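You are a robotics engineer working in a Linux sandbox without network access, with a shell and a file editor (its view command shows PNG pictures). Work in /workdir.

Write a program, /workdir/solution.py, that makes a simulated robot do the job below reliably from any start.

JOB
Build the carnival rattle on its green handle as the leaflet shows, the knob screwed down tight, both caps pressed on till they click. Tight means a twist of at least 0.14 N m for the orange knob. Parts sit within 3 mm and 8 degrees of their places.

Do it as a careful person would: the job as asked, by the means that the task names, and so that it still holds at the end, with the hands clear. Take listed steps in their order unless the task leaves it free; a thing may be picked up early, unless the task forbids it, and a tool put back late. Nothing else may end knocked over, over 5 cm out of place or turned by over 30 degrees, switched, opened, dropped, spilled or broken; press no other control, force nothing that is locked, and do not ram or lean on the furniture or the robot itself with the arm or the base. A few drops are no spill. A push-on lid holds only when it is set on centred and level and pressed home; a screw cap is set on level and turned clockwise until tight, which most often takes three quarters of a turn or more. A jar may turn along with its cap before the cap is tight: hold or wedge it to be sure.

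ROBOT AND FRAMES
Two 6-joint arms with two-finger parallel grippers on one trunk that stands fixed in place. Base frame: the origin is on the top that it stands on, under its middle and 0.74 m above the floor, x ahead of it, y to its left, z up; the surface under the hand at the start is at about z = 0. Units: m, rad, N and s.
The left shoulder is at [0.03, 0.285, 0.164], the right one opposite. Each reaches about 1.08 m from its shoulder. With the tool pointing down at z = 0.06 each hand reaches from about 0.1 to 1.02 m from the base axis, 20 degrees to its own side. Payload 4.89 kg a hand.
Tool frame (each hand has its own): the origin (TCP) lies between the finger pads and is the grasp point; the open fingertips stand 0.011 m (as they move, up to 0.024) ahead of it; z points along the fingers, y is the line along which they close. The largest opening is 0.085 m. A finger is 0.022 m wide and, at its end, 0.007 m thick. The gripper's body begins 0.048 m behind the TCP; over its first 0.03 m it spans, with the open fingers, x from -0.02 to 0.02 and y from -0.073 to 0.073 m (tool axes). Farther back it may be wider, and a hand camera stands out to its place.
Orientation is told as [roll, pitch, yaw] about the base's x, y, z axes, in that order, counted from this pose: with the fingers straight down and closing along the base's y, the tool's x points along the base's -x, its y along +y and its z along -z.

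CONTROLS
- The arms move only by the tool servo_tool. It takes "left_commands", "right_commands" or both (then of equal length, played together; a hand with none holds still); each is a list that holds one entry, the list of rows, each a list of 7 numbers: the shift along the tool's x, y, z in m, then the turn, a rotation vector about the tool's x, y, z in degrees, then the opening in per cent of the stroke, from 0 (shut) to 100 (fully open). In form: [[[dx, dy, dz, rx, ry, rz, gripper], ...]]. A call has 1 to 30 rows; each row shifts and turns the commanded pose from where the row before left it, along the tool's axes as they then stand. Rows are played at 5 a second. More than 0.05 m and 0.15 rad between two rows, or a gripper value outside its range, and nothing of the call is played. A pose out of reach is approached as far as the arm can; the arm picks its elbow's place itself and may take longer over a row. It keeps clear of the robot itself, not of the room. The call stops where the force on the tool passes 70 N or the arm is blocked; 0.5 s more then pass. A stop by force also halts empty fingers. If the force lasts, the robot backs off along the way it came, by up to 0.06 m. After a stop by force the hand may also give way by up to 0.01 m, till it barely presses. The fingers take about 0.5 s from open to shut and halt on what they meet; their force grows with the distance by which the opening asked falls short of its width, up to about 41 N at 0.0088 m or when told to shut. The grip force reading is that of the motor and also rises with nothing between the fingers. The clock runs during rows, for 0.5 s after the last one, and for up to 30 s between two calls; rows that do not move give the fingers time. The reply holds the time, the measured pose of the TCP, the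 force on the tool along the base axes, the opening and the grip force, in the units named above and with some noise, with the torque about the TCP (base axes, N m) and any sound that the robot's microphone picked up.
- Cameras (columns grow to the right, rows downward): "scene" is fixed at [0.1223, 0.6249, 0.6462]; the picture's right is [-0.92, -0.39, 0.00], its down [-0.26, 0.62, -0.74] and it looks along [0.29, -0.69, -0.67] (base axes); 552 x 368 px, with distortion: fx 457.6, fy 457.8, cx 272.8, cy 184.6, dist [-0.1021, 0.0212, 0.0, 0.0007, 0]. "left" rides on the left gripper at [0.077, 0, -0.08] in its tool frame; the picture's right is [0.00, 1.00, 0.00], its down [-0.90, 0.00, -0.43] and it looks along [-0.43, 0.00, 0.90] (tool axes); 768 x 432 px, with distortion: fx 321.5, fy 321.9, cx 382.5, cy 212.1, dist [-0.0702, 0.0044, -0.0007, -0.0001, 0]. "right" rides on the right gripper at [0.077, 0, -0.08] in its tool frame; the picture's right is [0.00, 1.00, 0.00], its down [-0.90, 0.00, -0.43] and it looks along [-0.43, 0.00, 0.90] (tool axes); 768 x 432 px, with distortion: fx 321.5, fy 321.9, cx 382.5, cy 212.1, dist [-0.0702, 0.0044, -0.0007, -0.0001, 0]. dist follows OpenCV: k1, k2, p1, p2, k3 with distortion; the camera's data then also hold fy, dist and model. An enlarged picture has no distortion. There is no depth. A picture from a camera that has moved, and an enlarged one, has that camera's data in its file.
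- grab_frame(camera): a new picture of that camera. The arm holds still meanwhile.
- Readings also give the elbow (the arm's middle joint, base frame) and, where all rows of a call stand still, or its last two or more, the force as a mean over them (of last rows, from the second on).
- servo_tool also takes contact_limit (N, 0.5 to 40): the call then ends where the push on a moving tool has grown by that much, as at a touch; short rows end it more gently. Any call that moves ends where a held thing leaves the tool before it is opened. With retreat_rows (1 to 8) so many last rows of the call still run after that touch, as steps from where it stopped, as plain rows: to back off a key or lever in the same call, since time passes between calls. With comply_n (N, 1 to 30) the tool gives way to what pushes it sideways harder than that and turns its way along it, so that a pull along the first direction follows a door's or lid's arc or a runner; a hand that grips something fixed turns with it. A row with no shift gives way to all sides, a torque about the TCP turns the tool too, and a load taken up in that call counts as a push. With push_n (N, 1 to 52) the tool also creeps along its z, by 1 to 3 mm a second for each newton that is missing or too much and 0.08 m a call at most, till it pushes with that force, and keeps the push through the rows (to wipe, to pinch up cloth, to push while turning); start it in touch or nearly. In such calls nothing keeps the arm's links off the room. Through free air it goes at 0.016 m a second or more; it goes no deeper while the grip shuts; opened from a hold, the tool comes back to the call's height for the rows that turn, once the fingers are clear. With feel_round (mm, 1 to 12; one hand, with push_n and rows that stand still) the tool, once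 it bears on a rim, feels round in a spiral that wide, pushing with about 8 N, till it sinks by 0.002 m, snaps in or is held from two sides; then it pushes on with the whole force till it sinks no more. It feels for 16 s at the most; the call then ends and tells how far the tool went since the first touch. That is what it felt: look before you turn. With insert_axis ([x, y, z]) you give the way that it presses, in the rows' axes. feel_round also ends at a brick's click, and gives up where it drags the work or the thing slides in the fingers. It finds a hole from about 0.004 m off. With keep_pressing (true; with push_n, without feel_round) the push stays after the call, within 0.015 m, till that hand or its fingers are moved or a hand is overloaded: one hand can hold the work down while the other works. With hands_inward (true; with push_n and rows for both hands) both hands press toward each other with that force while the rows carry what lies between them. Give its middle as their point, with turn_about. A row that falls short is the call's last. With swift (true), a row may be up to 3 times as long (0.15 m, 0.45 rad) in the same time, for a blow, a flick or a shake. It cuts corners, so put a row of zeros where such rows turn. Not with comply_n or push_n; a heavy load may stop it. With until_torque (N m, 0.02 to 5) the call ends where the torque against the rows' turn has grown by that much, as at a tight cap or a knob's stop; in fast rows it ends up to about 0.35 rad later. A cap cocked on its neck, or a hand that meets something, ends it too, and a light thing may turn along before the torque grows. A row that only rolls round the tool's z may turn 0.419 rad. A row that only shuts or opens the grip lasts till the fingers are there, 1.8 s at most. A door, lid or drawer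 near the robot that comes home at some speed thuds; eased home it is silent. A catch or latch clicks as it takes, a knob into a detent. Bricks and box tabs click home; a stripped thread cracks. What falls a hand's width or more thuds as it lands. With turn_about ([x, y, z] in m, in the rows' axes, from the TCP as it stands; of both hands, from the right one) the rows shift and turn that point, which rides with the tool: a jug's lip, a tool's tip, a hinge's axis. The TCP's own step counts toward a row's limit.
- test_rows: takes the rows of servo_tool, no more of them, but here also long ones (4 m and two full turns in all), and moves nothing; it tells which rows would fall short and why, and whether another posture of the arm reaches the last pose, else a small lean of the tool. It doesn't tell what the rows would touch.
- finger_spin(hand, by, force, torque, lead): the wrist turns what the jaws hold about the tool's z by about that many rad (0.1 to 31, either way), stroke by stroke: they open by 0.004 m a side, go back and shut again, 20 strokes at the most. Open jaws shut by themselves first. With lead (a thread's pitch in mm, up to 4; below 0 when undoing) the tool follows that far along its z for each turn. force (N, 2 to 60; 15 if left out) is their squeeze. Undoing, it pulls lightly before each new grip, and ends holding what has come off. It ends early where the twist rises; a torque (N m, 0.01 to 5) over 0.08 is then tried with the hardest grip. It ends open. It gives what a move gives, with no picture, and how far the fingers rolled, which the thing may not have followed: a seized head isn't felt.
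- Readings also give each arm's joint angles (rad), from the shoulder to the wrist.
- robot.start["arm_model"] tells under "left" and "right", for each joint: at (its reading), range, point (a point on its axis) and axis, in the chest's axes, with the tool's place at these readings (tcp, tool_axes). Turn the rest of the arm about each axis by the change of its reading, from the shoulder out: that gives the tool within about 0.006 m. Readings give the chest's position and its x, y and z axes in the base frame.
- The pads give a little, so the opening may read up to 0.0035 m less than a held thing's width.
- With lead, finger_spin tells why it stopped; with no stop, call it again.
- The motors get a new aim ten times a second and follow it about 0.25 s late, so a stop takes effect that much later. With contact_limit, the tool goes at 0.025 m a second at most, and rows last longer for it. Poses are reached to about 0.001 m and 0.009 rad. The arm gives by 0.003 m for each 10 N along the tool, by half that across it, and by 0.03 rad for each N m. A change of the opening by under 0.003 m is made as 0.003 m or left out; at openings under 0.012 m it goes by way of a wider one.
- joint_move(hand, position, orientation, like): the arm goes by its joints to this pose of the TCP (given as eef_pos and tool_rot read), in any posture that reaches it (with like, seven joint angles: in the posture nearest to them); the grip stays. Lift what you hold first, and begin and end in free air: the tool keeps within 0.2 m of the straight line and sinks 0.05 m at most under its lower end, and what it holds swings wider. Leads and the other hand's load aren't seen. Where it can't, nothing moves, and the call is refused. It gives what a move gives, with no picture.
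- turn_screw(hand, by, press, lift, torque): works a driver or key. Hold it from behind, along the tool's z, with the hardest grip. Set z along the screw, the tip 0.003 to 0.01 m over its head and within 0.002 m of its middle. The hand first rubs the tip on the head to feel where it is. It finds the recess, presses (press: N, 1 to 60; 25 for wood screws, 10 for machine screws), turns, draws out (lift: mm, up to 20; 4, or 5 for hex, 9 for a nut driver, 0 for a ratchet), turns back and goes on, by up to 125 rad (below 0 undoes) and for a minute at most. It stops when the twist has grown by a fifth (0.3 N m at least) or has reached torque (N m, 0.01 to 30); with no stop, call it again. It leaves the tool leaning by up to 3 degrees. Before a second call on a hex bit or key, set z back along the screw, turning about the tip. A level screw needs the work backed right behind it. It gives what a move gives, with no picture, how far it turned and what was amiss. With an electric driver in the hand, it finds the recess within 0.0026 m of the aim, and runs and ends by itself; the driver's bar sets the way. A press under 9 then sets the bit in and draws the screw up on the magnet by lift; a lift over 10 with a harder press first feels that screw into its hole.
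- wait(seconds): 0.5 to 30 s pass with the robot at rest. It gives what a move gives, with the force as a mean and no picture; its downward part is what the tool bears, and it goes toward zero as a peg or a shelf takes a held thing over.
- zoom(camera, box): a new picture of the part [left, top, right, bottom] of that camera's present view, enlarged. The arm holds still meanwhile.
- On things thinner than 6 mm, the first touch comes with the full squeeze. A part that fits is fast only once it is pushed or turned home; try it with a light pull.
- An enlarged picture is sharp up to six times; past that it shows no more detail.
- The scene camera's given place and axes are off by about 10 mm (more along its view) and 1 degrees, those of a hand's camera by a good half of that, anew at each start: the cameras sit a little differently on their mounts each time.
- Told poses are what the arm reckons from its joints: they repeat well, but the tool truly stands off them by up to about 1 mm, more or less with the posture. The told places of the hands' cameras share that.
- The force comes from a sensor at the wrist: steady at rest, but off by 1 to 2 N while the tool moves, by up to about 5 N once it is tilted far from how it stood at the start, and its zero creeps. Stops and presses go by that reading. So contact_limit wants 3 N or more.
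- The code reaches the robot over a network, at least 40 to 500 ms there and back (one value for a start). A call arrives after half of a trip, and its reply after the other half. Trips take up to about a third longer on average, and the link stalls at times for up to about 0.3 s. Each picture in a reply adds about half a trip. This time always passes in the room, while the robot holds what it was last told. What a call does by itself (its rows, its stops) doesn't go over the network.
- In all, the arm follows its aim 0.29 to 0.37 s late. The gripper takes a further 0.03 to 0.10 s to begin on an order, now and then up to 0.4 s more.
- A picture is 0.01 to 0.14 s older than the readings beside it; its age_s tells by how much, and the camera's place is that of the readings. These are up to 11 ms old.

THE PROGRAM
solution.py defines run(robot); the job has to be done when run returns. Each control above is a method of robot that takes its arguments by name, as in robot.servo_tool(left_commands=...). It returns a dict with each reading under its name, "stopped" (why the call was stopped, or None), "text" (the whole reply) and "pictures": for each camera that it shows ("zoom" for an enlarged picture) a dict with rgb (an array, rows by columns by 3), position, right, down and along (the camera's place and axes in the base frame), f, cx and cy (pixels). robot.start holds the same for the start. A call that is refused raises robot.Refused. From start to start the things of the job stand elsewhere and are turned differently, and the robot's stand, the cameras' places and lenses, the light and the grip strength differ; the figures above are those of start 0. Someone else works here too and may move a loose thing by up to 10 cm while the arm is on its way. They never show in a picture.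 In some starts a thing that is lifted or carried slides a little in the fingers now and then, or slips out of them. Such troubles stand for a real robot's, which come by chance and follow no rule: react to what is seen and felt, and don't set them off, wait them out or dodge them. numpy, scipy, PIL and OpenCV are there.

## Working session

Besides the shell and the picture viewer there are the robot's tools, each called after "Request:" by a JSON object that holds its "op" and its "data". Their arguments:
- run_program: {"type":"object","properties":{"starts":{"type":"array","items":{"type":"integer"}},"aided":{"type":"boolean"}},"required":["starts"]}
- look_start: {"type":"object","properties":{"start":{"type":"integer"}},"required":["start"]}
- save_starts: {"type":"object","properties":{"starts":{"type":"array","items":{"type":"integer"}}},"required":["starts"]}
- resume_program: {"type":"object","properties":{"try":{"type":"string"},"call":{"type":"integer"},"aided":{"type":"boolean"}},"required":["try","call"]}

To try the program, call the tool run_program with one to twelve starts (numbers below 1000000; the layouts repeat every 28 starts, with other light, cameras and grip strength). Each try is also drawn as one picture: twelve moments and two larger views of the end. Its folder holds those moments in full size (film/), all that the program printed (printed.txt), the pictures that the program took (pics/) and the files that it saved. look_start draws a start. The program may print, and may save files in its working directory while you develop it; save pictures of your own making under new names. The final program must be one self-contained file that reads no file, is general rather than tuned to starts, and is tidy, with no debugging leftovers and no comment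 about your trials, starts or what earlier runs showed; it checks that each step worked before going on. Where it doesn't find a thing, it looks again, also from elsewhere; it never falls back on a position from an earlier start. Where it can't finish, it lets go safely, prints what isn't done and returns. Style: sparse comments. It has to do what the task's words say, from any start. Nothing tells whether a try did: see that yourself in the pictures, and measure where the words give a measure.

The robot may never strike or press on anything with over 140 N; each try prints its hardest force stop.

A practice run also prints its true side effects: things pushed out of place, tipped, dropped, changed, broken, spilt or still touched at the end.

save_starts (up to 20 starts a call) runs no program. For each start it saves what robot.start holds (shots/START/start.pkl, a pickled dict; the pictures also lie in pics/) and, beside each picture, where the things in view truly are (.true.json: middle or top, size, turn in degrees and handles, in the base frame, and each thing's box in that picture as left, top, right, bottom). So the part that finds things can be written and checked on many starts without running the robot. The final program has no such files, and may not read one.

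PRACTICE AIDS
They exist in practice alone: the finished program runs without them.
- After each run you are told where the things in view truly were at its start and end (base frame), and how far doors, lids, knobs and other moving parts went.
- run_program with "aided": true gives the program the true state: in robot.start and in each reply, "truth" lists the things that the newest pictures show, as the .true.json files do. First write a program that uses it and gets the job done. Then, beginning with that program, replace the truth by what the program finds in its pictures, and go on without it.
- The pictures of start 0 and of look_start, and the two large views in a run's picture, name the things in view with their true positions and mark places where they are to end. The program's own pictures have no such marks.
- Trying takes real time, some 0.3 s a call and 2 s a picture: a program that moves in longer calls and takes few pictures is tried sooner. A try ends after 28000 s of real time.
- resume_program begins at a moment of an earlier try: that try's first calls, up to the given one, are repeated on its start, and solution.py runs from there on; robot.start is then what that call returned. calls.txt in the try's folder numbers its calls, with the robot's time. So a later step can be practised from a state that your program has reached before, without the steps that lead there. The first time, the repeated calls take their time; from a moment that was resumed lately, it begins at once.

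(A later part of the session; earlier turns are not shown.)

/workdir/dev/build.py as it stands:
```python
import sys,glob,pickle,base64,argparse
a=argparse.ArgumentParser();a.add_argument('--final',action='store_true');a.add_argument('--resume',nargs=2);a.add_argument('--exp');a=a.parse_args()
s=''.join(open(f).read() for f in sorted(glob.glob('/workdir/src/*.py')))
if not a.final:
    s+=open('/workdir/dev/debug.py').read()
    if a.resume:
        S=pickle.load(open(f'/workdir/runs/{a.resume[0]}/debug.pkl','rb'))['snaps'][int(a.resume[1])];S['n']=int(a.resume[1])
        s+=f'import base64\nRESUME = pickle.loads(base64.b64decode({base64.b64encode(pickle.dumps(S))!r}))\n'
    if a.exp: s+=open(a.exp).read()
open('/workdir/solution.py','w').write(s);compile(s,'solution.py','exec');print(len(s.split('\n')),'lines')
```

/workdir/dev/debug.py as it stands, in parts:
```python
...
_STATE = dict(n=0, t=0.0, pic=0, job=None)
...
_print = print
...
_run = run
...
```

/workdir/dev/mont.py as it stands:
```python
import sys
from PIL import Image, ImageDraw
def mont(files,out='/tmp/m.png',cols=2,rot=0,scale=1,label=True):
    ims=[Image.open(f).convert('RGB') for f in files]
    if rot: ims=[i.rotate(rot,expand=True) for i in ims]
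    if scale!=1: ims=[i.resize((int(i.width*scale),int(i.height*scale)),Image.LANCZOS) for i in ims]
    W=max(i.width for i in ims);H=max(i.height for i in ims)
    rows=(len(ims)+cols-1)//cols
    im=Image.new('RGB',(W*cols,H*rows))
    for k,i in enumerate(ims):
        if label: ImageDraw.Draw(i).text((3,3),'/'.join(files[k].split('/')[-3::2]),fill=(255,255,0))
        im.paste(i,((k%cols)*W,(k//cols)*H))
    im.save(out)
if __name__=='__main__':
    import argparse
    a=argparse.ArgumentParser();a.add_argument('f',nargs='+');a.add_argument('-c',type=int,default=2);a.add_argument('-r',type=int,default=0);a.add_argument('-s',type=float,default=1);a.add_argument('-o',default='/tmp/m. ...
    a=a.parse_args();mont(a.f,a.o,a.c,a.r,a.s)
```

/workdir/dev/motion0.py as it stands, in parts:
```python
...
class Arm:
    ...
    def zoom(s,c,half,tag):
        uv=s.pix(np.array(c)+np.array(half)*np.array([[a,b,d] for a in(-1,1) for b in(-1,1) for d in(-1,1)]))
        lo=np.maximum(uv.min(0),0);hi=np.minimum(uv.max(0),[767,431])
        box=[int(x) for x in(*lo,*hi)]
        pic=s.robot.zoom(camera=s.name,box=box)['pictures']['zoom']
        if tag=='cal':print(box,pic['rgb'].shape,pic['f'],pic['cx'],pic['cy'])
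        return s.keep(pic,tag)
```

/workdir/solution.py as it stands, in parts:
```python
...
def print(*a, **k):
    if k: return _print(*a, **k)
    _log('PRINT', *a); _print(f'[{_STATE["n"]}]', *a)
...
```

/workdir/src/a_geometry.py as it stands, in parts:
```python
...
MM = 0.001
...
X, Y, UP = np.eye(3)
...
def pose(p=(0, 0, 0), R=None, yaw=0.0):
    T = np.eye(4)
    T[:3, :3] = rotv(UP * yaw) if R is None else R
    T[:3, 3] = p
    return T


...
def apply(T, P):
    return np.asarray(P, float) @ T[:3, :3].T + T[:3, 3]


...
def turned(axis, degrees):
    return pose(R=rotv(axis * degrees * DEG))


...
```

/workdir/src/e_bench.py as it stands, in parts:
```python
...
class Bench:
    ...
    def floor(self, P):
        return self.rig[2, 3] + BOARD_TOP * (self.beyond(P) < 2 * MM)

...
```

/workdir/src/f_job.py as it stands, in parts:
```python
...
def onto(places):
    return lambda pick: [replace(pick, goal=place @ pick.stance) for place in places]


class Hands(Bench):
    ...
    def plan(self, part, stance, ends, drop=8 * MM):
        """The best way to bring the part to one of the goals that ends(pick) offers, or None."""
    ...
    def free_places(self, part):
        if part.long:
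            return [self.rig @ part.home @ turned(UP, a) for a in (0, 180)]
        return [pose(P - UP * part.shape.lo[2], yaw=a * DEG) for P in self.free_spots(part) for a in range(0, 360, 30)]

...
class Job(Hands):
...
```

Request:
{"op": "resume_program", "data": {"try": "039_start1004", "call": 61}}

```text
start 1004: the program ran to its end; ended at 221 s after 73 calls; force stops 0; side effects: none; picture: runs/043_start1004/film.png
truly, at the start (base frame, m): blue side plate middle [0.368, 0.072, 0.04], turned -90.0 degrees; yellow cog middle [0.311, -0.056, 0.023], turned 4.0 degrees; thin wooden tongue middle [0.368, -0.12, 0.026], turned -90.0 degrees; red checked side plate middle [0.368, -0.308, 0.022], turned -90.0 degrees; white washer middle [0.298, -0.255, 0.021], turned -90.0 degrees; orange knob middle [0.334, -0.164, 0.02], turned -155.0 degrees; pink cap middle [0.226, -0.206, 0.017], turned 155.0 degrees; rattle leaflet middle [0.559, -0.036, 0.133], turned -84.0 degrees; rattle handle middle [0.238, -0.065, 0.082], turned -90.0 degrees; teal painting t-shirt middle [0.52, -0.614, 0.036], its own corners (two of the hem, then the upper outer ends) [[0.599, -0.61, 0.005], [0.527, -0.618, 0.005], [0.471, -0.516, 0.005], [0.575, -0.691, 0.005]], the middle of its top edge [0.436, -0.591, 0.009], 20% lying open; shirt basket middle [0.523, -0.605, 0.045], turned 90.0 degrees; rattle work board middle [0.293, -0.12, 0.05], turned -90.0 degrees
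truly, at the end (base frame, m): blue side plate middle [0.368, 0.072, 0.04], turned -90.0 degrees; yellow cog middle [0.311, -0.056, 0.023], turned 4.0 degrees; purple slotted block middle [0.217, 0.123, 0.023], turned -154.0 degrees; thin wooden tongue middle [0.368, -0.12, 0.026], turned -90.0 degrees; red checked side plate middle [0.368, -0.308, 0.022], turned -90.0 degrees; white washer middle [0.298, -0.255, 0.021], turned -90.0 degrees; orange knob middle [0.334, -0.164, 0.02], turned -155.0 degrees; pink cap middle [0.275, 0.046, 0.017], turned -26.0 degrees; pink cap middle [0.226, -0.206, 0.017], turned 155.0 degrees; rattle handle middle [0.238, -0.065, 0.082], turned -90.0 degrees; rattle work board middle [0.293, -0.12, 0.05], turned -90.0 degrees; rattle leaflet middle [0.559, -0.036, 0.133], turned -84.0 degrees
0 [141.4 -11.5  17. ] 1 True
1 [141.4 -12.3  17. ] 1 True
2 [141.5 -11.9  17. ] 1 True
3 [141.8 -11.5  17. ] 1 True
4 [141.9 -12.   17. ] 1 True
5 [141.8 -11.4  17. ] 1 True
6 [142.  -12.1  17. ] 1 True
7 [141.2 -11.8  17. ] 1 True
8 [142.8 -13.   17. ] 22 True
9 [141.7 -11.9  17. ] 1 True
10 [142.4 -10.6  17. ] 1 True
11 [141.5 -10.7  17. ] 1 True
12 [142.7 -11.9  17. ] 20 True
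13 [142.5 -11.6  17. ] 20 True
[134] end 0 s, cpu 70
```

```bash
cd /workdir && grep -E "\] plan " runs/043_start1004/log.txt | cut -c1-110 | sed -n '9p;13p;14p'; cat > dev/e_map.py <<'E'

def experiment(robot):
    class Enough(Exception): pass
    def assemble(J):
        for a in (J.left, J.right): a.aim = a.T
        def arms_for(part):
            yield J.right
        J.arms_for = arms_for
        for p in J.parts:
            if not p.long and p is not J.washer: p.T = None
        for part in (J.caps[1], J.knob, J.block):
            _print(part.name, ' x = 160 200 240 280 320')
            for y in (20, -20, -55, -90, -125):
                row = []
                for x in (160, 200, 240, 280, 320):
                    P = apply(J.rig, (x * MM, y * MM, 0))
                    part.T = pose(np.r_[P[:2], J.floor(P) - part.shape.lo[2]], yaw=0.3)
                    seat = J.rig @ part.seat
                    n = _STATE['n']
                    how = 'D' if J.plan(part, upright, onto([seat @ turned(UP, 360 * k / part.turns) for k in range(part.turns)]), 0.008) else 'A' if J.plan(part, righting, onto(J.free_places(part))) else '-'
                    row.append(f'{how}{_STATE["n"] - n:<3d}({np.linalg.norm((P - J.right.base)[:2]) * 1e3:3.0f})')
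                _print(f'{y:5d}', ' '.join(row))
            part.T = None
        raise Enough
    Job.assemble = assemble
    with suppress(Enough):
        _run(robot)
E
python3 dev/build.py --resume 040_start1004 61 --exp dev/e_map.py
```

```text
[91 0s] plan right cost 4.1 heading/lean [(90, 10), (120, 6)] tilt 0 bite 3.5 open 10
[114 0s] plan right cost 4.12 heading/lean [(91, 10), (120, 6)] tilt 0 bite 3.5 open 10
[134 0s] plan right cost 4.11 heading/lean [(90, 10), (120, 6)] tilt 0 bite 3.5 open 10
1924 lines
```

Request:
{"op": "resume_program", "data": {"try": "039_start1004", "call": 61}}

```text
start 1004: the program ran to its end; ended at 440 s after 820 calls; force stops 0; side effects: none; picture: runs/044_start1004/film.png
truly, at the start (base frame, m): blue side plate middle [0.368, 0.072, 0.04], turned -90.0 degrees; yellow cog middle [0.311, -0.056, 0.023], turned 4.0 degrees; thin wooden tongue middle [0.368, -0.12, 0.026], turned -90.0 degrees; red checked side plate middle [0.368, -0.308, 0.022], turned -90.0 degrees; white washer middle [0.298, -0.255, 0.021], turned -90.0 degrees; orange knob middle [0.334, -0.164, 0.02], turned -155.0 degrees; pink cap middle [0.226, -0.206, 0.017], turned 155.0 degrees; rattle leaflet middle [0.559, -0.036, 0.133], turned -84.0 degrees; rattle handle middle [0.238, -0.065, 0.082], turned -90.0 degrees; teal painting t-shirt middle [0.52, -0.614, 0.036], its own corners (two of the hem, then the upper outer ends) [[0.599, -0.61, 0.005], [0.527, -0.618, 0.005], [0.471, -0.516, 0.005], [0.575, -0.691, 0.005]], the middle of its top edge [0.436, -0.591, 0.009], 20% lying open; shirt basket middle [0.523, -0.605, 0.045], turned 90.0 degrees; rattle work board middle [0.293, -0.12, 0.05], turned -90.0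 degrees
truly, at the end (base frame, m): blue side plate middle [0.368, 0.072, 0.04], turned -90.0 degrees; yellow cog middle [0.311, -0.056, 0.023], turned 4.0 degrees; purple slotted block middle [0.217, 0.123, 0.023], turned -154.0 degrees; thin wooden tongue middle [0.368, -0.12, 0.026], turned -90.0 degrees; red checked side plate middle [0.368, -0.308, 0.022], turned -90.0 degrees; white washer middle [0.298, -0.255, 0.021], turned -90.0 degrees; orange knob middle [0.334, -0.164, 0.02], turned -155.0 degrees; pink cap middle [0.275, 0.046, 0.017], turned -26.0 degrees; pink cap middle [0.226, -0.206, 0.017], turned 155.0 degrees; rattle handle middle [0.238, -0.065, 0.082], turned -90.0 degrees; rattle work board middle [0.293, -0.12, 0.05], turned -90.0 degrees; rattle leaflet middle [0.559, -0.036, 0.133], turned -84.0 degrees
second cap  x = 160 200 240 280 320
   20 D1  (280) D1  (253) D1  (231) D1  (214) D1  (204)
  -20 D1  (252) D1  (223) D1  (197) D1  (177) D1  (164)
  -55 D1  (232) D1  (199) D1  (170) D1  (146) A26 (130)
  -90 D1  (215) D26 (179) D26 (146) A26 (117) A26 ( 97)
 -125 D1  (202) D1  (164) A51 (127) -50 ( 93) -50 ( 65)
knob  x = 160 200 240 280 320
   20 D1  (280) D1  (253) D1  (231) D1  (214) D1  (204)
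  -20 D1  (252) D1  (223) D1  (197) D1  (177) D1  (164)
  -55 D1  (232) D1  (199) D1  (170) D1  (146) D26 (130)
  -90 D1  (215) D26 (179) D26 (146) A26 (117) A26 ( 97)
 -125 D1  (202) D1  (164) D1  (127) -50 ( 93) -50 ( 65)
block  x = 160 200 240 280 320
   20 D1  (280) D1  (253) D1  (231) D1  (214) D1  (204)
  -20 D1  (252) D1  (223) D1  (197) D1  (177) D1  (164)
  -55 D1  (232) D1  (199) D1  (170) D1  (146) D26 (130)
  -90 D1  (215) D1  (179) D1  (146) A26 (117) A51 ( 97)
 -125 D1  (202) D1  (164) A51 (127) A51 ( 93) -50 ( 65)
[881] end 0 s, cpu 101
```

```bash
cd /workdir && python3 dev/build.py --final && diff dev/final_run039.py solution.py; python3 -m pyflakes solution.py 2>&1 | head; awk 'length>125' solution.py | wc -l
```

```text
1780 lines
584a585,586
> APPROACH = 0.07
> WRIST = 0.195
657a660,663
>     def cramped(self, P, least):
>         """How much nearer than least the points come to the arm's base."""
>         return max(0, least - np.linalg.norm((P - self.base)[..., :2], axis=-1).min())
> 
661c667
<         cramped = max(0, 0.248 - np.linalg.norm(backed(T, 0.195)[:2, 3] - self.base[:2]))
---
>         cramped = self.cramped(apply(T, [-UP * WRIST, -UP * (WRIST + APPROACH)]), 0.248)
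1148d1153
< APPROACH = 0.07
1243c1248
<             base += grip.cost + 2 * abs(tilt) + 12 * abs(roll) + self.arm.awkward(T)
---
>             base += grip.cost + 2 * abs(tilt) + 12 * abs(roll)
1252c1257
<                         cost = base + 50 * abs(slide) + max(0, 1 - bite / (6.5 * MM)) * 2
---
>                         cost = base + 50 * abs(slide) + max(0, 1 - bite / (6.5 * MM)) * 2 + self.arm.awkward(T @ tcp)
1279a1285,1305
>     def ranked(self, picks, ends, things, drop):
>         """The best pairs of a pick and a goal at which the hand has room to let go."""
>         pairs = [replace(end, cost=end.cost + self.arm.awkward(end.goal @ end.grasp))
>                  for pick in picks if pick.stance is not None for end in ends(pick)]
>         plans = []
>         for plan in sorted(pairs, key=lambda p: p.cost):
>             clear = len(plans) < 30 and self.clearing(plan.goal @ plan.grasp, plan.width, things, drop)
>             if clear:
>                 plans.append(replace(plan, cost=plan.cost + 150 * clear[0] + 1 - clear[1] / (8 * MM)))
>         return sorted(plans, key=lambda p: p.cost)
> 
>     def in_reach(self, part, plan):
>         arm, way = self.arm, [self.arm.aim]
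>         if plan.take is not None:
>             out = backed(part.T @ plan.take, APPROACH)
>             way = arm.route(arm.aim, out) + [part.T @ plan.take, out]
>         if plan.goal is not None:
>             put = plan.goal @ plan.grasp
>             way += arm.route(way[-1], shifted(put, UP * APPROACH)) + [put]
>         return arm.reaches(way)
> 
1286,1298c1312,1318
<             pairs = [replace(end, cost=end.cost + arm.awkward(end.goal @ end.grasp))
<                      for pick in picks if pick.stance is not None for end in ends(pick)]
<             plans = []
<             for plan in sorted(pairs, key=lambda p: p.cost):
<                 clear = len(plans) < 30 and self.clearing(plan.goal @ plan.grasp, plan.width, things, drop)
<                 if clear:
<                     plans.append(replace(plan, cost=plan.cost + 150 * clear[0] + 1 - clear[1] / (8 * MM)))
<             for plan in sorted(plans, key=lambda p: p.cost):
<                 put, way = plan.goal @ plan.grasp, [arm.aim]
<                 if not held:
<                     out = backed(part.T @ plan.take, APPROACH)
<                     way = arm.route(arm.aim, out) + [part.T @ plan.take, out]
<                 if arm.reaches(way + arm.route(way[-1], shifted(put, UP * APPROACH)) + [put]):
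---
>             plans = self.ranked(picks, ends, things, drop)
>             if plans and not held:
>                 if self.in_reach(part, plans[0]):
>                     return plans[0]
>                 plans = self.ranked([pick for pick in picks if self.in_reach(part, pick)], ends, things, drop)
>             for plan in plans:
>                 if self.in_reach(part, plan):
1475c1495,1496
<                     + 250 * on_board * max(0, self.beyond(end) + 0.015))
---
>                     + 250 * on_board * max(0, self.beyond(end) + 0.015)
>                     + 80 * (self.left.cramped(end, 0.28) + self.right.cramped(end, 0.28)))
1588,1589c1609,1611
<         arm.travel(max(options, key=lambda G: self.sight(G, around, self.hand(G)) - 2 * np.linalg.norm((G - T)[:3, 3])
<                        + 0.05 * self.chance.random()))
---
>         options.sort(key=lambda G: 2 * np.linalg.norm((G - T)[:3, 3]) - self.sight(G, around, self.hand(G))
>                      - 0.05 * self.chance.random())
>         arm.travel(next((G for G in options[:8] if arm.reaches(arm.route(arm.aim, G))), options[0]))
python3.13: No module named pyflakes
0
```

Request:
{"op": "run_program", "data": {"starts": [1013,1014,1015,1016,1017,1018,1019,1020,1021,1022,1023,1024]}}

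```text
start 1013: the program ran to its end; ended at 789 s after 352 calls; force stops 0; side effects: none; picture: runs/045_start1013/film.png
truly, at the start (base frame, m): blue side plate middle [0.368, 0.122, 0.04], turned -90.0 degrees; yellow cog middle [0.299, -0.005, 0.023], turned 30.0 degrees; purple slotted block middle [0.329, 0.244, 0.019], turned 49.0 degrees; thin wooden tongue middle [0.368, -0.07, 0.026], turned -90.0 degrees; red checked side plate middle [0.368, -0.258, 0.022], turned -90.0 degrees; white washer middle [0.298, -0.205, 0.021], turned -90.0 degrees; orange knob middle [0.317, -0.063, 0.02], turned -154.0 degrees; pink cap middle [0.212, -0.194, 0.017], turned -179.0 degrees; rattle leaflet middle [0.566, 0.012, 0.133], turned -85.0 degrees; rattle work board middle [0.293, -0.07, 0.05], turned -90.0 degrees; rattle handle middle [0.238, -0.015, 0.082], turned -90.0 degrees
truly, at the end (base frame, m): blue side plate middle [0.239, -0.072, 0.117], turned -90.0 degrees; yellow cog middle [0.238, -0.015, 0.114], turned 88.0 degrees; purple slotted block middle [0.239, -0.132, 0.114], turned -90.0 degrees; thin wooden tongue middle [0.238, -0.086, 0.113], turned -90.0 degrees; red checked side plate middle [0.239, -0.072, 0.129], turned -90.0 degrees; white washer middle [0.239, -0.014, 0.135], turned -45.0 degrees; orange knob middle [0.238, -0.014, 0.147], turned 93.0 degrees; pink cap middle [0.249, -0.134, 0.139], turned 106.0 degrees; pink cap middle [0.228, -0.134, 0.139], turned 140.0 degrees; teal painting t-shirt middle [0.52, -0.564, 0.036], its own corners (two of the hem, then the upper outer ends) [[0.599, -0.56, 0.005], [0.527, -0.568, 0.005], [0.471, -0.466, 0.005], [0.575, -0.641, 0.005]], the middle of its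 top edge [0.436, -0.541, 0.009], 20% lying open; shirt basket middle [0.523, -0.555, 0.045], turned 90.0 degrees; folded teal t-shirt middle [0.263, -0.605, 0.031], turned -89.0 degrees; folded teal t-shirt middle [0.273, -0.601, 0.01], turned -91.0 degrees
Trying again: the block is no longer where it was

start 1014: the program ran to its end; ended at 597 s after 304 calls; force stops 0; side effects: none; picture: runs/045_start1014/film.png
truly, at the start (base frame, m): blue side plate middle [0.318, 0.122, 0.04], turned -90.0 degrees; yellow cog middle [0.199, 0.081, 0.023], turned -122.0 degrees; purple slotted block middle [0.187, 0.2, 0.023], turned 68.0 degrees; thin wooden tongue middle [0.318, -0.07, 0.026], turned -90.0 degrees; red checked side plate middle [0.318, -0.258, 0.022], turned -90.0 degrees; white washer middle [0.248, -0.205, 0.021], turned -90.0 degrees; orange knob middle [0.154, -0.272, 0.02], turned 106.0 degrees; pink cap middle [0.249, 0.087, 0.017], turned 155.0 degrees; pink cap middle [0.286, -0.1, 0.017], turned -166.0 degrees; rattle leaflet middle [0.509, -0.159, 0.133], turned -83.0 degrees; teal painting t-shirt middle [0.47, -0.564, 0.036], its own corners (two of the hem, then the upper outer ends) [[0.549, -0.56, 0.005], [0.477, -0.568, 0.005], [0.421, -0.466, 0.005], [0.525, -0.641, 0.005]], the middle of its top edge [0.386, -0.541, 0.009], 20% lying open; shirt basket middle [0.473, -0.555, 0.045], turned 90.0 degrees; rattle handle middle [0.188, -0.015, 0.082], turned -90.0 degrees
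truly, at the end (base frame, m): blue side plate middle [0.189, -0.073, 0.117], turned -90.0 degrees; yellow cog middle [0.188, -0.015, 0.114], turned -89.0 degrees; purple slotted block middle [0.189, -0.133, 0.114], turned -90.0 degrees; thin wooden tongue middle [0.189, -0.085, 0.113], turned -90.0 degrees; red checked side plate middle [0.189, -0.073, 0.129], turned -89.0 degrees; white washer middle [0.188, -0.015, 0.134], turned -44.0 degrees; orange knob middle [0.188, -0.015, 0.147], turned 121.0 degrees; pink cap middle [0.199, -0.135, 0.139], turned -175.0 degrees; pink cap middle [0.179, -0.134, 0.14], turned 44.0 degrees; teal painting t-shirt middle [0.47, -0.564, 0.036], its own corners (two of the hem, then the upper outer ends) [[0.549, -0.56, 0.005], [0.477, -0.568, 0.005], [0.421, -0.466, 0.005], [0.525, -0.641, 0.005]], the middle of its top edge [0.386, -0.541, 0.009], 20% lying open; shirt basket middle [0.473, -0.555, 0.045], turned 90.0 degrees; folded teal t-shirt middle [0.213, -0.605, 0.031], turned -89.0 degrees; folded teal t-shirt middle [0.223, -0.601, 0.01], turned -91.0 degrees

start 1015: the program ran to its end; ended at 682 s after 322 calls; force stops 0; side effects: none; picture: runs/045_start1015/film.png
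truly, at the start (base frame, m): blue side plate middle [0.418, 0.172, 0.04], turned -90.0 degrees; yellow cog middle [0.275, 0.175, 0.023], turned 123.0 degrees; purple slotted block middle [0.46, -0.014, 0.023], turned 11.0 degrees; thin wooden tongue middle [0.418, -0.02, 0.026], turned -90.0 degrees; red checked side plate middle [0.418, -0.208, 0.022], turned -90.0 degrees; white washer middle [0.348, -0.155, 0.021], turned -90.0 degrees; orange knob middle [0.271, -0.117, 0.02], turned 168.0 degrees; pink cap middle [0.313, -0.208, 0.017], turned -56.0 degrees; pink cap middle [0.295, -0.176, 0.017], turned -14.0 degrees; rattle leaflet middle [0.611, -0.115, 0.133], turned -87.0 degrees; rattle handle middle [0.288, 0.035, 0.082], turned -90.0 degrees; rattle work board middle [0.343, -0.02, 0.05], turned -90.0 degrees; teal painting t-shirt middle [0.57, -0.514, 0.036], its own corners (two of the hem, then the upper outer ends) [[0.649, -0.51, 0.005], [0.577, -0.518, 0.005], [0.521, -0.416, 0.005], [0.625, -0.591, 0.005]], the middle of its top edge [0.486, -0.491, 0.009], 20% lying open; shirt basket middle [0.573, -0.505, 0.045], turned 90.0 degrees
truly, at the end (base frame, m): blue side plate middle [0.288, -0.022, 0.117], turned -90.0 degrees; yellow cog middle [0.288, 0.035, 0.114], turned 90.0 degrees; purple slotted block middle [0.289, -0.082, 0.114], turned -90.0 degrees; thin wooden tongue middle [0.288, -0.035, 0.113], turned -89.0 degrees; red checked side plate middle [0.288, -0.023, 0.129], turned -90.0 degrees; white washer middle [0.288, 0.035, 0.134], turned -47.0 degrees; orange knob middle [0.288, 0.035, 0.147], turned 150.0 degrees; pink cap middle [0.299, -0.084, 0.139], turned -100.0 degrees; pink cap middle [0.278, -0.084, 0.139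], turned -44.0 degrees; folded teal t-shirt middle [0.313, -0.555, 0.031], turned -89.0 degrees; folded teal t-shirt middle [0.323, -0.551, 0.01], turned -91.0 degrees; teal painting t-shirt middle [0.57, -0.514, 0.036], its own corners (two of the hem, then the upper outer ends) [[0.649, -0.51, 0.005], [0.577, -0.518, 0.005], [0.521, -0.416, 0.005], [0.625, -0.591, 0.005]], the middle of its top edge [0.486, -0.491, 0.009], 20% lying open; shirt basket middle [0.573, -0.505, 0.045], turned 90.0 degrees; red tape gun middle [0.187, -0.786, 0.029], turned 10.0 degrees

start 1016: the program ran to its end; ended at 697 s after 351 calls; force stops 0; side effects: none; picture: runs/045_start1016/film.png
truly, at the start (base frame, m): blue side plate middle [0.368, 0.172, 0.04], turned -90.0 degrees; yellow cog middle [0.239, -0.034, 0.023], turned -113.0 degrees; purple slotted block middle [0.232, 0.201, 0.023], turned 69.0 degrees; thin wooden tongue middle [0.368, -0.02, 0.026], turned -90.0 degrees; red checked side plate middle [0.368, -0.208, 0.022], turned -90.0 degrees; white washer middle [0.298, -0.155, 0.021], turned -90.0 degrees; pink cap middle [0.304, 0.026, 0.017], turned -122.0 degrees; pink cap middle [0.317, -0.036, 0.017], turned 10.0 degrees; rattle leaflet middle [0.585, -0.045, 0.133], turned -90.0 degrees
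truly, at the end (base frame, m): blue side plate middle [0.239, -0.022, 0.117], turned -90.0 degrees; yellow cog middle [0.238, 0.035, 0.114], turned 91.0 degrees; purple slotted block middle [0.239, -0.082, 0.114], turned -90.0 degrees; thin wooden tongue middle [0.239, -0.034, 0.113], turned -90.0 degrees; red checked side plate middle [0.239, -0.023, 0.129], turned -90.0 degrees; white washer middle [0.238, 0.035, 0.134], turned -68.0 degrees; orange knob middle [0.238, 0.035, 0.147], turned -150.0 degrees; pink cap middle [0.249, -0.084, 0.139], turned 125.0 degrees; pink cap middle [0.228, -0.084, 0.139], turned -126.0 degrees; teal painting t-shirt middle [0.52, -0.514, 0.036], its own corners (two of the hem, then the upper outer ends) [[0.599, -0.51, 0.005], [0.527, -0.518, 0.005], [0.471, -0.416, 0.005], [0.575, -0.591, 0.005]], the middle of its top edge [0.436, -0.491, 0.009], 20% lying open; folded teal t-shirt middle [0.263, -0.555, 0.031], turned -89.0 degrees; shirt basket middle [0.523, -0.505, 0.045], turned 90.0 degrees; folded teal t-shirt middle [0.273, -0.551, 0.01], turned -91.0 degrees; red tape gun middle [0.137, -0.786, 0.029], turned 10.0 degrees

start 1017: the program ran to its end; ended at 655 s after 326 calls; force stops 0; side effects: none; picture: runs/045_start1017/film.png
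truly, at the start (base frame, m): blue side plate middle [0.418, 0.172, 0.04], turned -90.0 degrees; yellow cog middle [0.268, -0.022, 0.023], turned -46.0 degrees; purple slotted block middle [0.331, 0.243, 0.023], turned 159.0 degrees; thin wooden tongue middle [0.418, -0.02, 0.026], turned -90.0 degrees; red checked side plate middle [0.418, -0.208, 0.022], turned -90.0 degrees; white washer middle [0.348, -0.155, 0.021], turned -90.0 degrees; orange knob middle [0.339, -0.015, 0.02], turned 139.0 degrees; pink cap middle [0.365, -0.124, 0.017], turned 166.0 degrees; pink cap middle [0.393, -0.035, 0.017], turned -147.0 degrees; rattle leaflet middle [0.616, -0.093, 0.133], turned -90.0 degrees; rattle work board middle [0.343, -0.02, 0.05], turned -90.0 degrees
truly, at the end (base frame, m): blue side plate middle [0.289, -0.023, 0.117], turned -90.0 degrees; yellow cog middle [0.288, 0.035, 0.114], turned 178.0 degrees; purple slotted block middle [0.289, -0.083, 0.114], turned -90.0 degrees; thin wooden tongue middle [0.289, -0.035, 0.113], turned -90.0 degrees; red checked side plate middle [0.288, -0.023, 0.129], turned -90.0 degrees; white washer middle [0.288, 0.035, 0.134], turned -135.0 degrees; orange knob middle [0.288, 0.035, 0.147], turned 167.0 degrees; pink cap middle [0.278, -0.085, 0.139], turned 151.0 degrees; pink cap middle [0.299, -0.084, 0.139], turned 145.0 degrees; folded teal t-shirt middle [0.313, -0.555, 0.031], turned -89.0 degrees; folded teal t-shirt middle [0.323, -0.551, 0.01], turned -91.0 degrees; teal painting t-shirt middle [0.57, -0.514, 0.036], its own corners (two of the hem, then the upper outer ends) [[0.649, -0.51, 0.005], [0.577, -0.518, 0.005], [0.521, -0.416, 0.005], [0.625, -0.591, 0.005]], the middle of its top edge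 [0.486, -0.491, 0.009], 20% lying open; red tape gun middle [0.187, -0.786, 0.029], turned 10.0 degrees; shirt basket middle [0.573, -0.505, 0.045], turned 90.0 degrees

start 1018: the program ran to its end; ended at 748 s after 338 calls; force stops 0; side effects: none; picture: runs/045_start1018/film.png
truly, at the start (base frame, m): blue side plate middle [0.418, 0.172, 0.04], turned -90.0 degrees; yellow cog middle [0.254, 0.14, 0.023], turned 23.0 degrees; purple slotted block middle [0.243, 0.225, 0.023], turned 35.0 degrees; thin wooden tongue middle [0.418, -0.02, 0.026], turned -90.0 degrees; red checked side plate middle [0.418, -0.208, 0.022], turned -90.0 degrees; white washer middle [0.348, -0.155, 0.021], turned -90.0 degrees; orange knob middle [0.302, -0.138, 0.02], turned 174.0 degrees; pink cap middle [0.254, -0.119, 0.017], turned -54.0 degrees; pink cap middle [0.258, -0.156, 0.017], turned 35.0 degrees; rattle leaflet middle [0.628, -0.076, 0.133], turned -89.0 degrees; teal painting t-shirt middle [0.57, -0.514, 0.036], its own corners (two of the hem, then the upper outer ends) [[0.649, -0.509, 0.005], [0.577, -0.518, 0.005], [0.521, -0.416, 0.005], [0.625, -0.591, 0.005]], the middle of its top edge [0.486, -0.491, 0.009], 20% lying open; shirt basket middle [0.573, -0.505, 0.045], turned 90.0 degrees; rattle handle middle [0.288, 0.035, 0.082], turned -90.0 degrees
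truly, at the end (base frame, m): blue side plate middle [0.289, -0.023, 0.117], turned -90.0 degrees; yellow cog middle [0.289, 0.035, 0.114], turned -1.0 degrees; purple slotted block middle [0.289, -0.082, 0.114], turned -90.0 degrees; thin wooden tongue middle [0.288, -0.035, 0.113], turned -90.0 degrees; red checked side plate middle [0.289, -0.023, 0.129], turned -90.0 degrees; white washer middle [0.289, 0.035, 0.134], turned -45.0 degrees; orange knob middle [0.288, 0.035, 0.147], turned 150.0 degrees; pink cap middle [0.279, -0.084, 0.139], turned -85.0 degrees; pink cap middle [0.3, -0.084, 0.139], turned -47.0 degrees; folded teal t-shirt middle [0.313, -0.555, 0.031], turned -89.0 degrees; folded teal t-shirt middle [0.323, -0.551, 0.01], turned -91.0 degrees; teal painting t-shirt middle [0.57, -0.514, 0.036], its own corners (two of the hem, then the upper outer ends) [[0.649, -0.509, 0.005], [0.577, -0.518, 0.005], [0.521, -0.416, 0.005], [0.625, -0.591, 0.005]], the middle of its top edge [0.486, -0.491, 0.009], 20% lying open; red tape gun middle [0.187, -0.786, 0.029], turned 10.0 degrees; shirt basket middle [0.573, -0.505, 0.045], turned 90.0 degrees

start 1019: the program ran to its end; ended at 772 s after 331 calls; force stops 0; side effects: none; picture: runs/045_start1019/film.png
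truly, at the start (base frame, m): blue side plate middle [0.418, 0.172, 0.04], turned -90.0 degrees; yellow cog middle [0.262, 0.121, 0.023], turned 108.0 degrees; purple slotted block middle [0.315, 0.22, 0.023], turned 37.0 degrees; thin wooden tongue middle [0.418, -0.02, 0.026], turned -90.0 degrees; red checked side plate middle [0.418, -0.208, 0.022], turned -90.0 degrees; white washer middle [0.348, -0.155, 0.021], turned -90.0 degrees; orange knob middle [0.376, -0.047, 0.02], turned -104.0 degrees; pink cap middle [0.275, -0.109, 0.017], turned -119.0 degrees; pink cap middle [0.301, -0.159, 0.017], turned -177.0 degrees; rattle leaflet middle [0.604, 0.075, 0.133], turned -95.0 degrees; teal painting t-shirt middle [0.57, -0.514, 0.036], its own corners (two of the hem, then the upper outer ends) [[0.649, -0.51, 0.005], [0.577, -0.518, 0.005], [0.521, -0.416, 0.005], [0.625, -0.591, 0.005]], the middle of its top edge [0.486, -0.491, 0.009], 20% lying open; shirt basket middle [0.573, -0.505, 0.045], turned 90.0 degrees; rattle work board middle [0.343, -0.02, 0.05], turned -90.0 degrees; rattle handle middle [0.288, 0.035, 0.082], turned -90.0 degrees
truly, at the end (base frame, m): blue side plate middle [0.289, -0.022, 0.117], turned -90.0 degrees; yellow cog middle [0.288, 0.035, 0.114], turned 91.0 degrees; purple slotted block middle [0.289, -0.083, 0.114], turned -90.0 degrees; thin wooden tongue middle [0.289, -0.035, 0.113], turned -90.0 degrees; red checked side plate middle [0.288, -0.023, 0.129], turned -90.0 degrees; white washer middle [0.288, 0.036, 0.134], turned -44.0 degrees; orange knob middle [0.288, 0.035, 0.147], turned 150.0 degrees; pink cap middle [0.278, -0.084, 0.139], turned 180.0 degrees; pink cap middle [0.299, -0.084, 0.139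], turned 123.0 degrees; folded teal t-shirt middle [0.313, -0.555, 0.031], turned -89.0 degrees; folded teal t-shirt middle [0.323, -0.551, 0.01], turned -91.0 degrees; teal painting t-shirt middle [0.57, -0.514, 0.036], its own corners (two of the hem, then the upper outer ends) [[0.649, -0.51, 0.005], [0.577, -0.518, 0.005], [0.521, -0.416, 0.005], [0.625, -0.591, 0.005]], the middle of its top edge [0.486, -0.491, 0.009], 20% lying open; red tape gun middle [0.187, -0.786, 0.029], turned 10.0 degrees; shirt basket middle [0.573, -0.505, 0.045], turned 90.0 degrees

start 1020: the program ran to its end; ended at 682 s after 324 calls; force stops 0; side effects: none; picture: runs/045_start1020/film.png
truly, at the start (base frame, m): blue side plate middle [0.418, 0.272, 0.04], turned -90.0 degrees; yellow cog middle [0.365, 0.118, 0.023], turned -2.0 degrees; purple slotted block middle [0.285, 0.354, 0.023], turned -107.0 degrees; thin wooden tongue middle [0.418, 0.08, 0.026], turned -90.0 degrees; red checked side plate middle [0.418, -0.108, 0.022], turned -90.0 degrees; white washer middle [0.348, -0.055, 0.021], turned -90.0 degrees; orange knob middle [0.332, 0.046, 0.02], turned -103.0 degrees; pink cap middle [0.301, 0.224, 0.017], turned 94.0 degrees; pink cap middle [0.253, 0.215, 0.017], turned 35.0 degrees; rattle leaflet middle [0.599, 0.159, 0.133], turned -91.0 degrees; rattle work board middle [0.343, 0.08, 0.05], turned -90.0 degrees; rattle handle middle [0.288, 0.135, 0.082], turned -90.0 degrees
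truly, at the end (base frame, m): blue side plate middle [0.289, 0.077, 0.117], turned -90.0 degrees; yellow cog middle [0.288, 0.135, 0.114], turned 90.0 degrees; purple slotted block middle [0.289, 0.017, 0.114], turned -90.0 degrees; red checked side plate middle [0.288, 0.077, 0.129], turned -89.0 degrees; orange knob middle [0.288, 0.135, 0.147], turned 31.0 degrees; pink cap middle [0.279, 0.015, 0.14], turned 136.0 degrees; pink cap middle [0.299, 0.015, 0.139], turned 34.0 degrees; red tape gun middle [0.187, -0.686, 0.029], turned 10.0 degrees; carton leaflet middle [0.527, -0.97, 0.133], turned -90.0 degrees; folded teal t-shirt middle [0.313, -0.455, 0.031], turned -89.0 degrees; brown carton left top flap middle [0.278, -0.86, 0.008], turned to 0.0 degrees (shut 90.0, open 0.0); folded teal t-shirt middle [0.323, -0.451, 0.01], turned -91.0 degrees
truly, parts that move: brown carton left top flap turns from 90 (shut) to 0 (open) degrees: 0 at the start, 0 to 0 on the way, 0 at the end
Trying again: the fingers did not get the second cap

start 1021: the program ran to its end; ended at 772 s after 378 calls; force stops 0; side effects: none; picture: runs/045_start1021/film.png
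truly, at the start (base frame, m): blue side plate middle [0.418, 0.222, 0.04], turned -90.0 degrees; yellow cog middle [0.295, 0.168, 0.023], turned -132.0 degrees; purple slotted block middle [0.313, 0.294, 0.023], turned 109.0 degrees; thin wooden tongue middle [0.418, 0.03, 0.026], turned -90.0 degrees; red checked side plate middle [0.418, -0.158, 0.022], turned -90.0 degrees; white washer middle [0.348, -0.105, 0.021], turned -90.0 degrees; orange knob middle [0.273, 0.017, 0.02], turned -106.0 degrees; pink cap middle [0.328, -0.071, 0.017], turned -91.0 degrees; pink cap middle [0.314, -0.012, 0.017], turned 159.0 degrees; rattle leaflet middle [0.616, 0.066, 0.133], turned -89.0 degrees; rattle work board middle [0.343, 0.03, 0.05], turned -90.0 degrees; rattle handle middle [0.288, 0.085, 0.082], turned -90.0 degrees
truly, at the end (base frame, m): blue side plate middle [0.289, 0.028, 0.117], turned -90.0 degrees; yellow cog middle [0.288, 0.086, 0.114], turned -91.0 degrees; purple slotted block middle [0.289, -0.032, 0.114], turned -90.0 degrees; thin wooden tongue middle [0.289, 0.016, 0.113], turned -90.0 degrees; red checked side plate middle [0.289, 0.027, 0.129], turned -90.0 degrees; white washer middle [0.288, 0.085, 0.134], turned -45.0 degrees; orange knob middle [0.288, 0.086, 0.147], turned -89.0 degrees; pink cap middle [0.279, -0.034, 0.139], turned 165.0 degrees; pink cap middle [0.3, -0.034, 0.139], turned -141.0 degrees; folded teal t-shirt middle [0.313, -0.505, 0.031], turned -89.0 degrees; red tape gun middle [0.187, -0.736, 0.029], turned 10.0 degrees; folded teal t-shirt middle [0.323, -0.501, 0.01], turned -91.0 degrees; teal painting t-shirt middle [0.57, -0.464, 0.036], its own corners (two of the hem, then the upper outer ends)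 [[0.649, -0.46, 0.005], [0.577, -0.468, 0.005], [0.521, -0.366, 0.005], [0.625, -0.541, 0.005]], the middle of its top edge [0.486, -0.441, 0.009], 20% lying open; shirt basket middle [0.573, -0.455, 0.045], turned 90.0 degrees

start 1022: the program ran to its end; ended at 846 s after 373 calls; force stops 0; side effects: none; picture: runs/045_start1022/film.png
truly, at the start (base frame, m): blue side plate middle [0.418, 0.172, 0.04], turned -90.0 degrees; yellow cog middle [0.258, 0.087, 0.023], turned -117.0 degrees; purple slotted block middle [0.236, 0.193, 0.023], turned 58.0 degrees; thin wooden tongue middle [0.418, -0.02, 0.026], turned -90.0 degrees; red checked side plate middle [0.418, -0.208, 0.022], turned -90.0 degrees; white washer middle [0.348, -0.155, 0.021], turned -90.0 degrees; orange knob middle [0.378, -0.054, 0.02], turned 4.0 degrees; pink cap middle [0.333, 0.043, 0.017], turned -89.0 degrees; pink cap middle [0.264, -0.132, 0.017], turned -74.0 degrees; rattle leaflet middle [0.61, -0.009, 0.133], turned -83.0 degrees; shirt basket middle [0.573, -0.505, 0.045], turned 90.0 degrees; teal painting t-shirt middle [0.57, -0.514, 0.036], its own corners (two of the hem, then the upper outer ends) [[0.649, -0.51, 0.005], [0.577, -0.518, 0.005], [0.521, -0.416, 0.005], [0.625, -0.591, 0.005]], the middle of its top edge [0.486, -0.491, 0.009], 20% lying open; rattle handle middle [0.288, 0.035, 0.082], turned -90.0 degrees; rattle work board middle [0.343, -0.02, 0.05], turned -90.0 degrees
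truly, at the end (base frame, m): blue side plate middle [0.288, -0.023, 0.117], turned -90.0 degrees; yellow cog middle [0.288, 0.035, 0.114], turned -90.0 degrees; purple slotted block middle [0.289, -0.083, 0.114], turned -90.0 degrees; thin wooden tongue middle [0.288, -0.036, 0.113], turned -90.0 degrees; red checked side plate middle [0.288, -0.023, 0.129], turned -90.0 degrees; white washer middle [0.288, 0.035, 0.134], turned -38.0 degrees; orange knob middle [0.288, 0.035, 0.147], turned -120.0 degrees; pink cap middle [0.278, -0.085, 0.139], turned 75.0 degrees; pink cap middle [0.299, -0.085, 0.139], turned -89.0 degrees; folded teal t-shirt middle [0.313, -0.555, 0.031], turned -89.0 degrees; folded teal t-shirt middle [0.323, -0.551, 0.01], turned -91.0 degrees; teal painting t-shirt middle [0.57, -0.514, 0.036], its own corners (two of the hem, then the upper outer ends) [[0.649, -0.51, 0.005], [0.577, -0.518, 0.005], [0.521, -0.416, 0.005], [0.625, -0.591, 0.005]], the middle of its top edge [0.486, -0.491, 0.009], 20% lying open; red tape gun middle [0.187, -0.786, 0.029], turned 10.0 degrees; shirt basket middle [0.573, -0.505, 0.045], turned 90.0 degrees
Trying again: the block is no longer where it was

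start 1023: the program ran to its end; ended at 3641 s after 987 calls; force stops 0; side effects: none; picture: runs/045_start1023/film.png
truly, at the start (base frame, m): blue side plate middle [0.368, 0.122, 0.04], turned -90.0 degrees; yellow cog middle [0.235, 0.129, 0.023], turned -119.0 degrees; purple slotted block middle [0.302, 0.222, 0.023], turned -132.0 degrees; thin wooden tongue middle [0.368, -0.07, 0.026], turned -90.0 degrees; red checked side plate middle [0.368, -0.258, 0.022], turned -90.0 degrees; white washer middle [0.298, -0.205, 0.021], turned -90.0 degrees; orange knob middle [0.293, -0.07, 0.02], turned -20.0 degrees; pink cap middle [0.217, -0.254, 0.017], turned -123.0 degrees; pink cap middle [0.334, -0.128, 0.017], turned 88.0 degrees; rattle leaflet middle [0.56, -0.025, 0.133], turned -85.0 degrees
truly, at the end (base frame, m): blue side plate middle [0.239, -0.073, 0.117], turned -90.0 degrees; purple slotted block middle [0.239, -0.133, 0.114], turned -90.0 degrees; red checked side plate middle [0.239, -0.073, 0.129], turned -90.0 degrees; orange knob middle [0.238, -0.015, 0.147], turned 31.0 degrees; pink cap middle [0.249, -0.134, 0.139], turned -139.0 degrees; pink cap middle [0.244, -0.1, 0.017], turned 74.0 degrees; teal painting t-shirt middle [0.52, -0.564, 0.036], its own corners (two of the hem, then the upper outer ends) [[0.599, -0.56, 0.005], [0.527, -0.568, 0.005], [0.471, -0.466, 0.005], [0.575, -0.641, 0.005]], the middle of its top edge [0.436, -0.541, 0.009], 20% lying open; shirt basket middle [0.523, -0.555, 0.045], turned 90.0 degrees; folded teal t-shirt middle [0.263, -0.605, 0.031], turned -89.0 degrees; folded teal t-shirt middle [0.273, -0.601, 0.01], turned -91.0 degrees
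Trying again: the second cap is no longer where it was
Trying again: there is no way to take the second cap
Trying again: there is no way to take the second cap
Trying again: there is no way to take the second cap
Trying again: there is no way to take the second cap
Trying again: there is no way to take the second cap
Trying again: there is no way to take the second cap
Trying again: there is no way to take the second cap
Trying again: there is no way to take the second cap
Trying again: there is no way to take the second cap
Trying again: there is no way to take the second cap
Trying again: there is no way to take the second cap
Trying again: there is no way to take the second cap
Trying again: there is no way to take the second cap
Trying again: there is no way to take the second cap
Trying again: there is no way to take the second cap
Giving up (too many tries). Not fitted: second cap

start 1024: the program ran to its end; ended at 802 s after 380 calls; force stops 0; side effects: none; picture: runs/045_start1024/film.png
truly, at the start (base frame, m): blue side plate middle [0.418, 0.172, 0.04], turned -90.0 degrees; yellow cog middle [0.295, 0.108, 0.023], turned -170.0 degrees; purple slotted block middle [0.349, 0.227, 0.023], turned 34.0 degrees; thin wooden tongue middle [0.418, -0.02, 0.026], turned -90.0 degrees; red checked side plate middle [0.418, -0.208, 0.022], turned -90.0 degrees; white washer middle [0.348, -0.155, 0.021], turned -90.0 degrees; orange knob middle [0.327, -0.028, 0.02], turned -71.0 degrees; pink cap middle [0.323, -0.123, 0.017], turned 96.0 degrees; rattle leaflet middle [0.624, 0.011, 0.133], turned -93.0 degrees; teal painting t-shirt middle [0.57, -0.514, 0.036], its own corners (two of the hem, then the upper outer ends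) [[0.649, -0.51, 0.005], [0.577, -0.518, 0.005], [0.521, -0.416, 0.005], [0.625, -0.591, 0.005]], the middle of its top edge [0.486, -0.491, 0.009], 20% lying open; shirt basket middle [0.573, -0.505, 0.045], turned 90.0 degrees; rattle handle middle [0.288, 0.035, 0.082], turned -90.0 degrees
truly, at the end (base frame, m): blue side plate middle [0.288, -0.023, 0.117], turned -90.0 degrees; yellow cog middle [0.288, 0.035, 0.114], turned 180.0 degrees; purple slotted block middle [0.289, -0.083, 0.114], turned -90.0 degrees; thin wooden tongue middle [0.289, -0.035, 0.113], turned -90.0 degrees; red checked side plate middle [0.288, -0.023, 0.129], turned -89.0 degrees; white washer middle [0.288, 0.035, 0.134], turned -44.0 degrees; orange knob middle [0.288, 0.035, 0.147], turned -60.0 degrees; pink cap middle [0.278, -0.085, 0.139], turned -1.0 degrees; pink cap middle [0.299, -0.085, 0.139], turned 21.0 degrees; folded teal t-shirt middle [0.313, -0.555, 0.031], turned -89.0 degrees; folded teal t-shirt middle [0.323, -0.551, 0.01], turned -91.0 degrees; teal painting t-shirt middle [0.57, -0.514, 0.036], its own corners (two of the hem, then the upper outer ends) [[0.649, -0.51, 0.005], [0.577, -0.518, 0.005], [0.521, -0.416, 0.005], [0.625, -0.591, 0.005]], the middle of its top edge [0.486, -0.491, 0.009], 20% lying open; red tape gun middle [0.187, -0.786, 0.029], turned 10.0 degrees; shirt basket middle [0.573, -0.505, 0.045], turned 90.0 degrees
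Trying again: the knob is no longer where it was
```

```bash
cd /workdir && cp solution.py dev/final_run045.py && cp -r src src_v8 && awk '{k=$4; if(k!=p){ if(p) printf "%s×%d@%d(%ds) ", substr(p,1,2), c, s, t; c=0; s=$1; t=$2}; c++; p=k} END{print ""}' runs/045_start1023/calls.txt | grep -oE "[a-z]+×[0-9]+@(2[89][0-9]|3[0-9][0-9])\([0-9]+s\)" | tr '\n' ' '; python3 - <<'E'
import sys,glob
sys.path.insert(0,'dev')
from mont import mont
a=sorted(glob.glob('runs/045_start1023/pics/*.png'),key=lambda f:int(f.split('/')[-1].split('_')[0]))
b=sorted(glob.glob('runs/045_start1020/pics/*zoom.png'))
print(len(a),[x.split('/')[-1] for x in a[-6:]])
mont(a[-4:],cols=2,scale=0.8)
mont(b[-36:-12],out='/tmp/m2.png',cols=8,scale=0.24)
E
```

```text
te×1@280(555s) se×3@281(557s) zo×1@284(565s) se×4@285(567s) gr×1@289(573s) zo×1@290(573s) se×1@291(574s) zo×1@292(575s) se×1@293(577s) zo×1@294(577s) se×4@295(587s) te×1@299(624s) se×11@300(630s) gr×1@311(656s) se×1@312(658s) zo×1@313(658s) se×1@314(659s) zo×1@315(660s) se×1@316(664s) zo×1@317(665s) se×1@318(666s) zo×1@319(667s) se×5@320(678s) te×1@325(740s) se×11@326(746s) gr×1@337(772s) se×1@338(774s) zo×1@339(774s) se×1@340(776s) zo×1@341(776s) se×5@342(783s) te×1@347(827s) se×11@348(833s) gr×1@359(860s) se×1@360(862s) zo×1@361(862s) se×1@362(864s) zo×1@363(864s) se×6@364(875s) gr×1@370(944s) se×1@371(946s) zo×1@372(946s) se×1@373(948s) zo×1@374(948s) se×5@375(955s) te×1@380(1003s) se×11@381(1009s) gr×1@392(1036s) se×1@393(1037s) zo×1@394(1038s) se×1@395(1040s) zo×1@396(1040s) se×5@397(1050s) 248 ['1028_zoom.png', '1048_right.png', '1050_zoom.png', '1052_zoom.png', '1054_zoom.png', '1056_zoom.png']
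```

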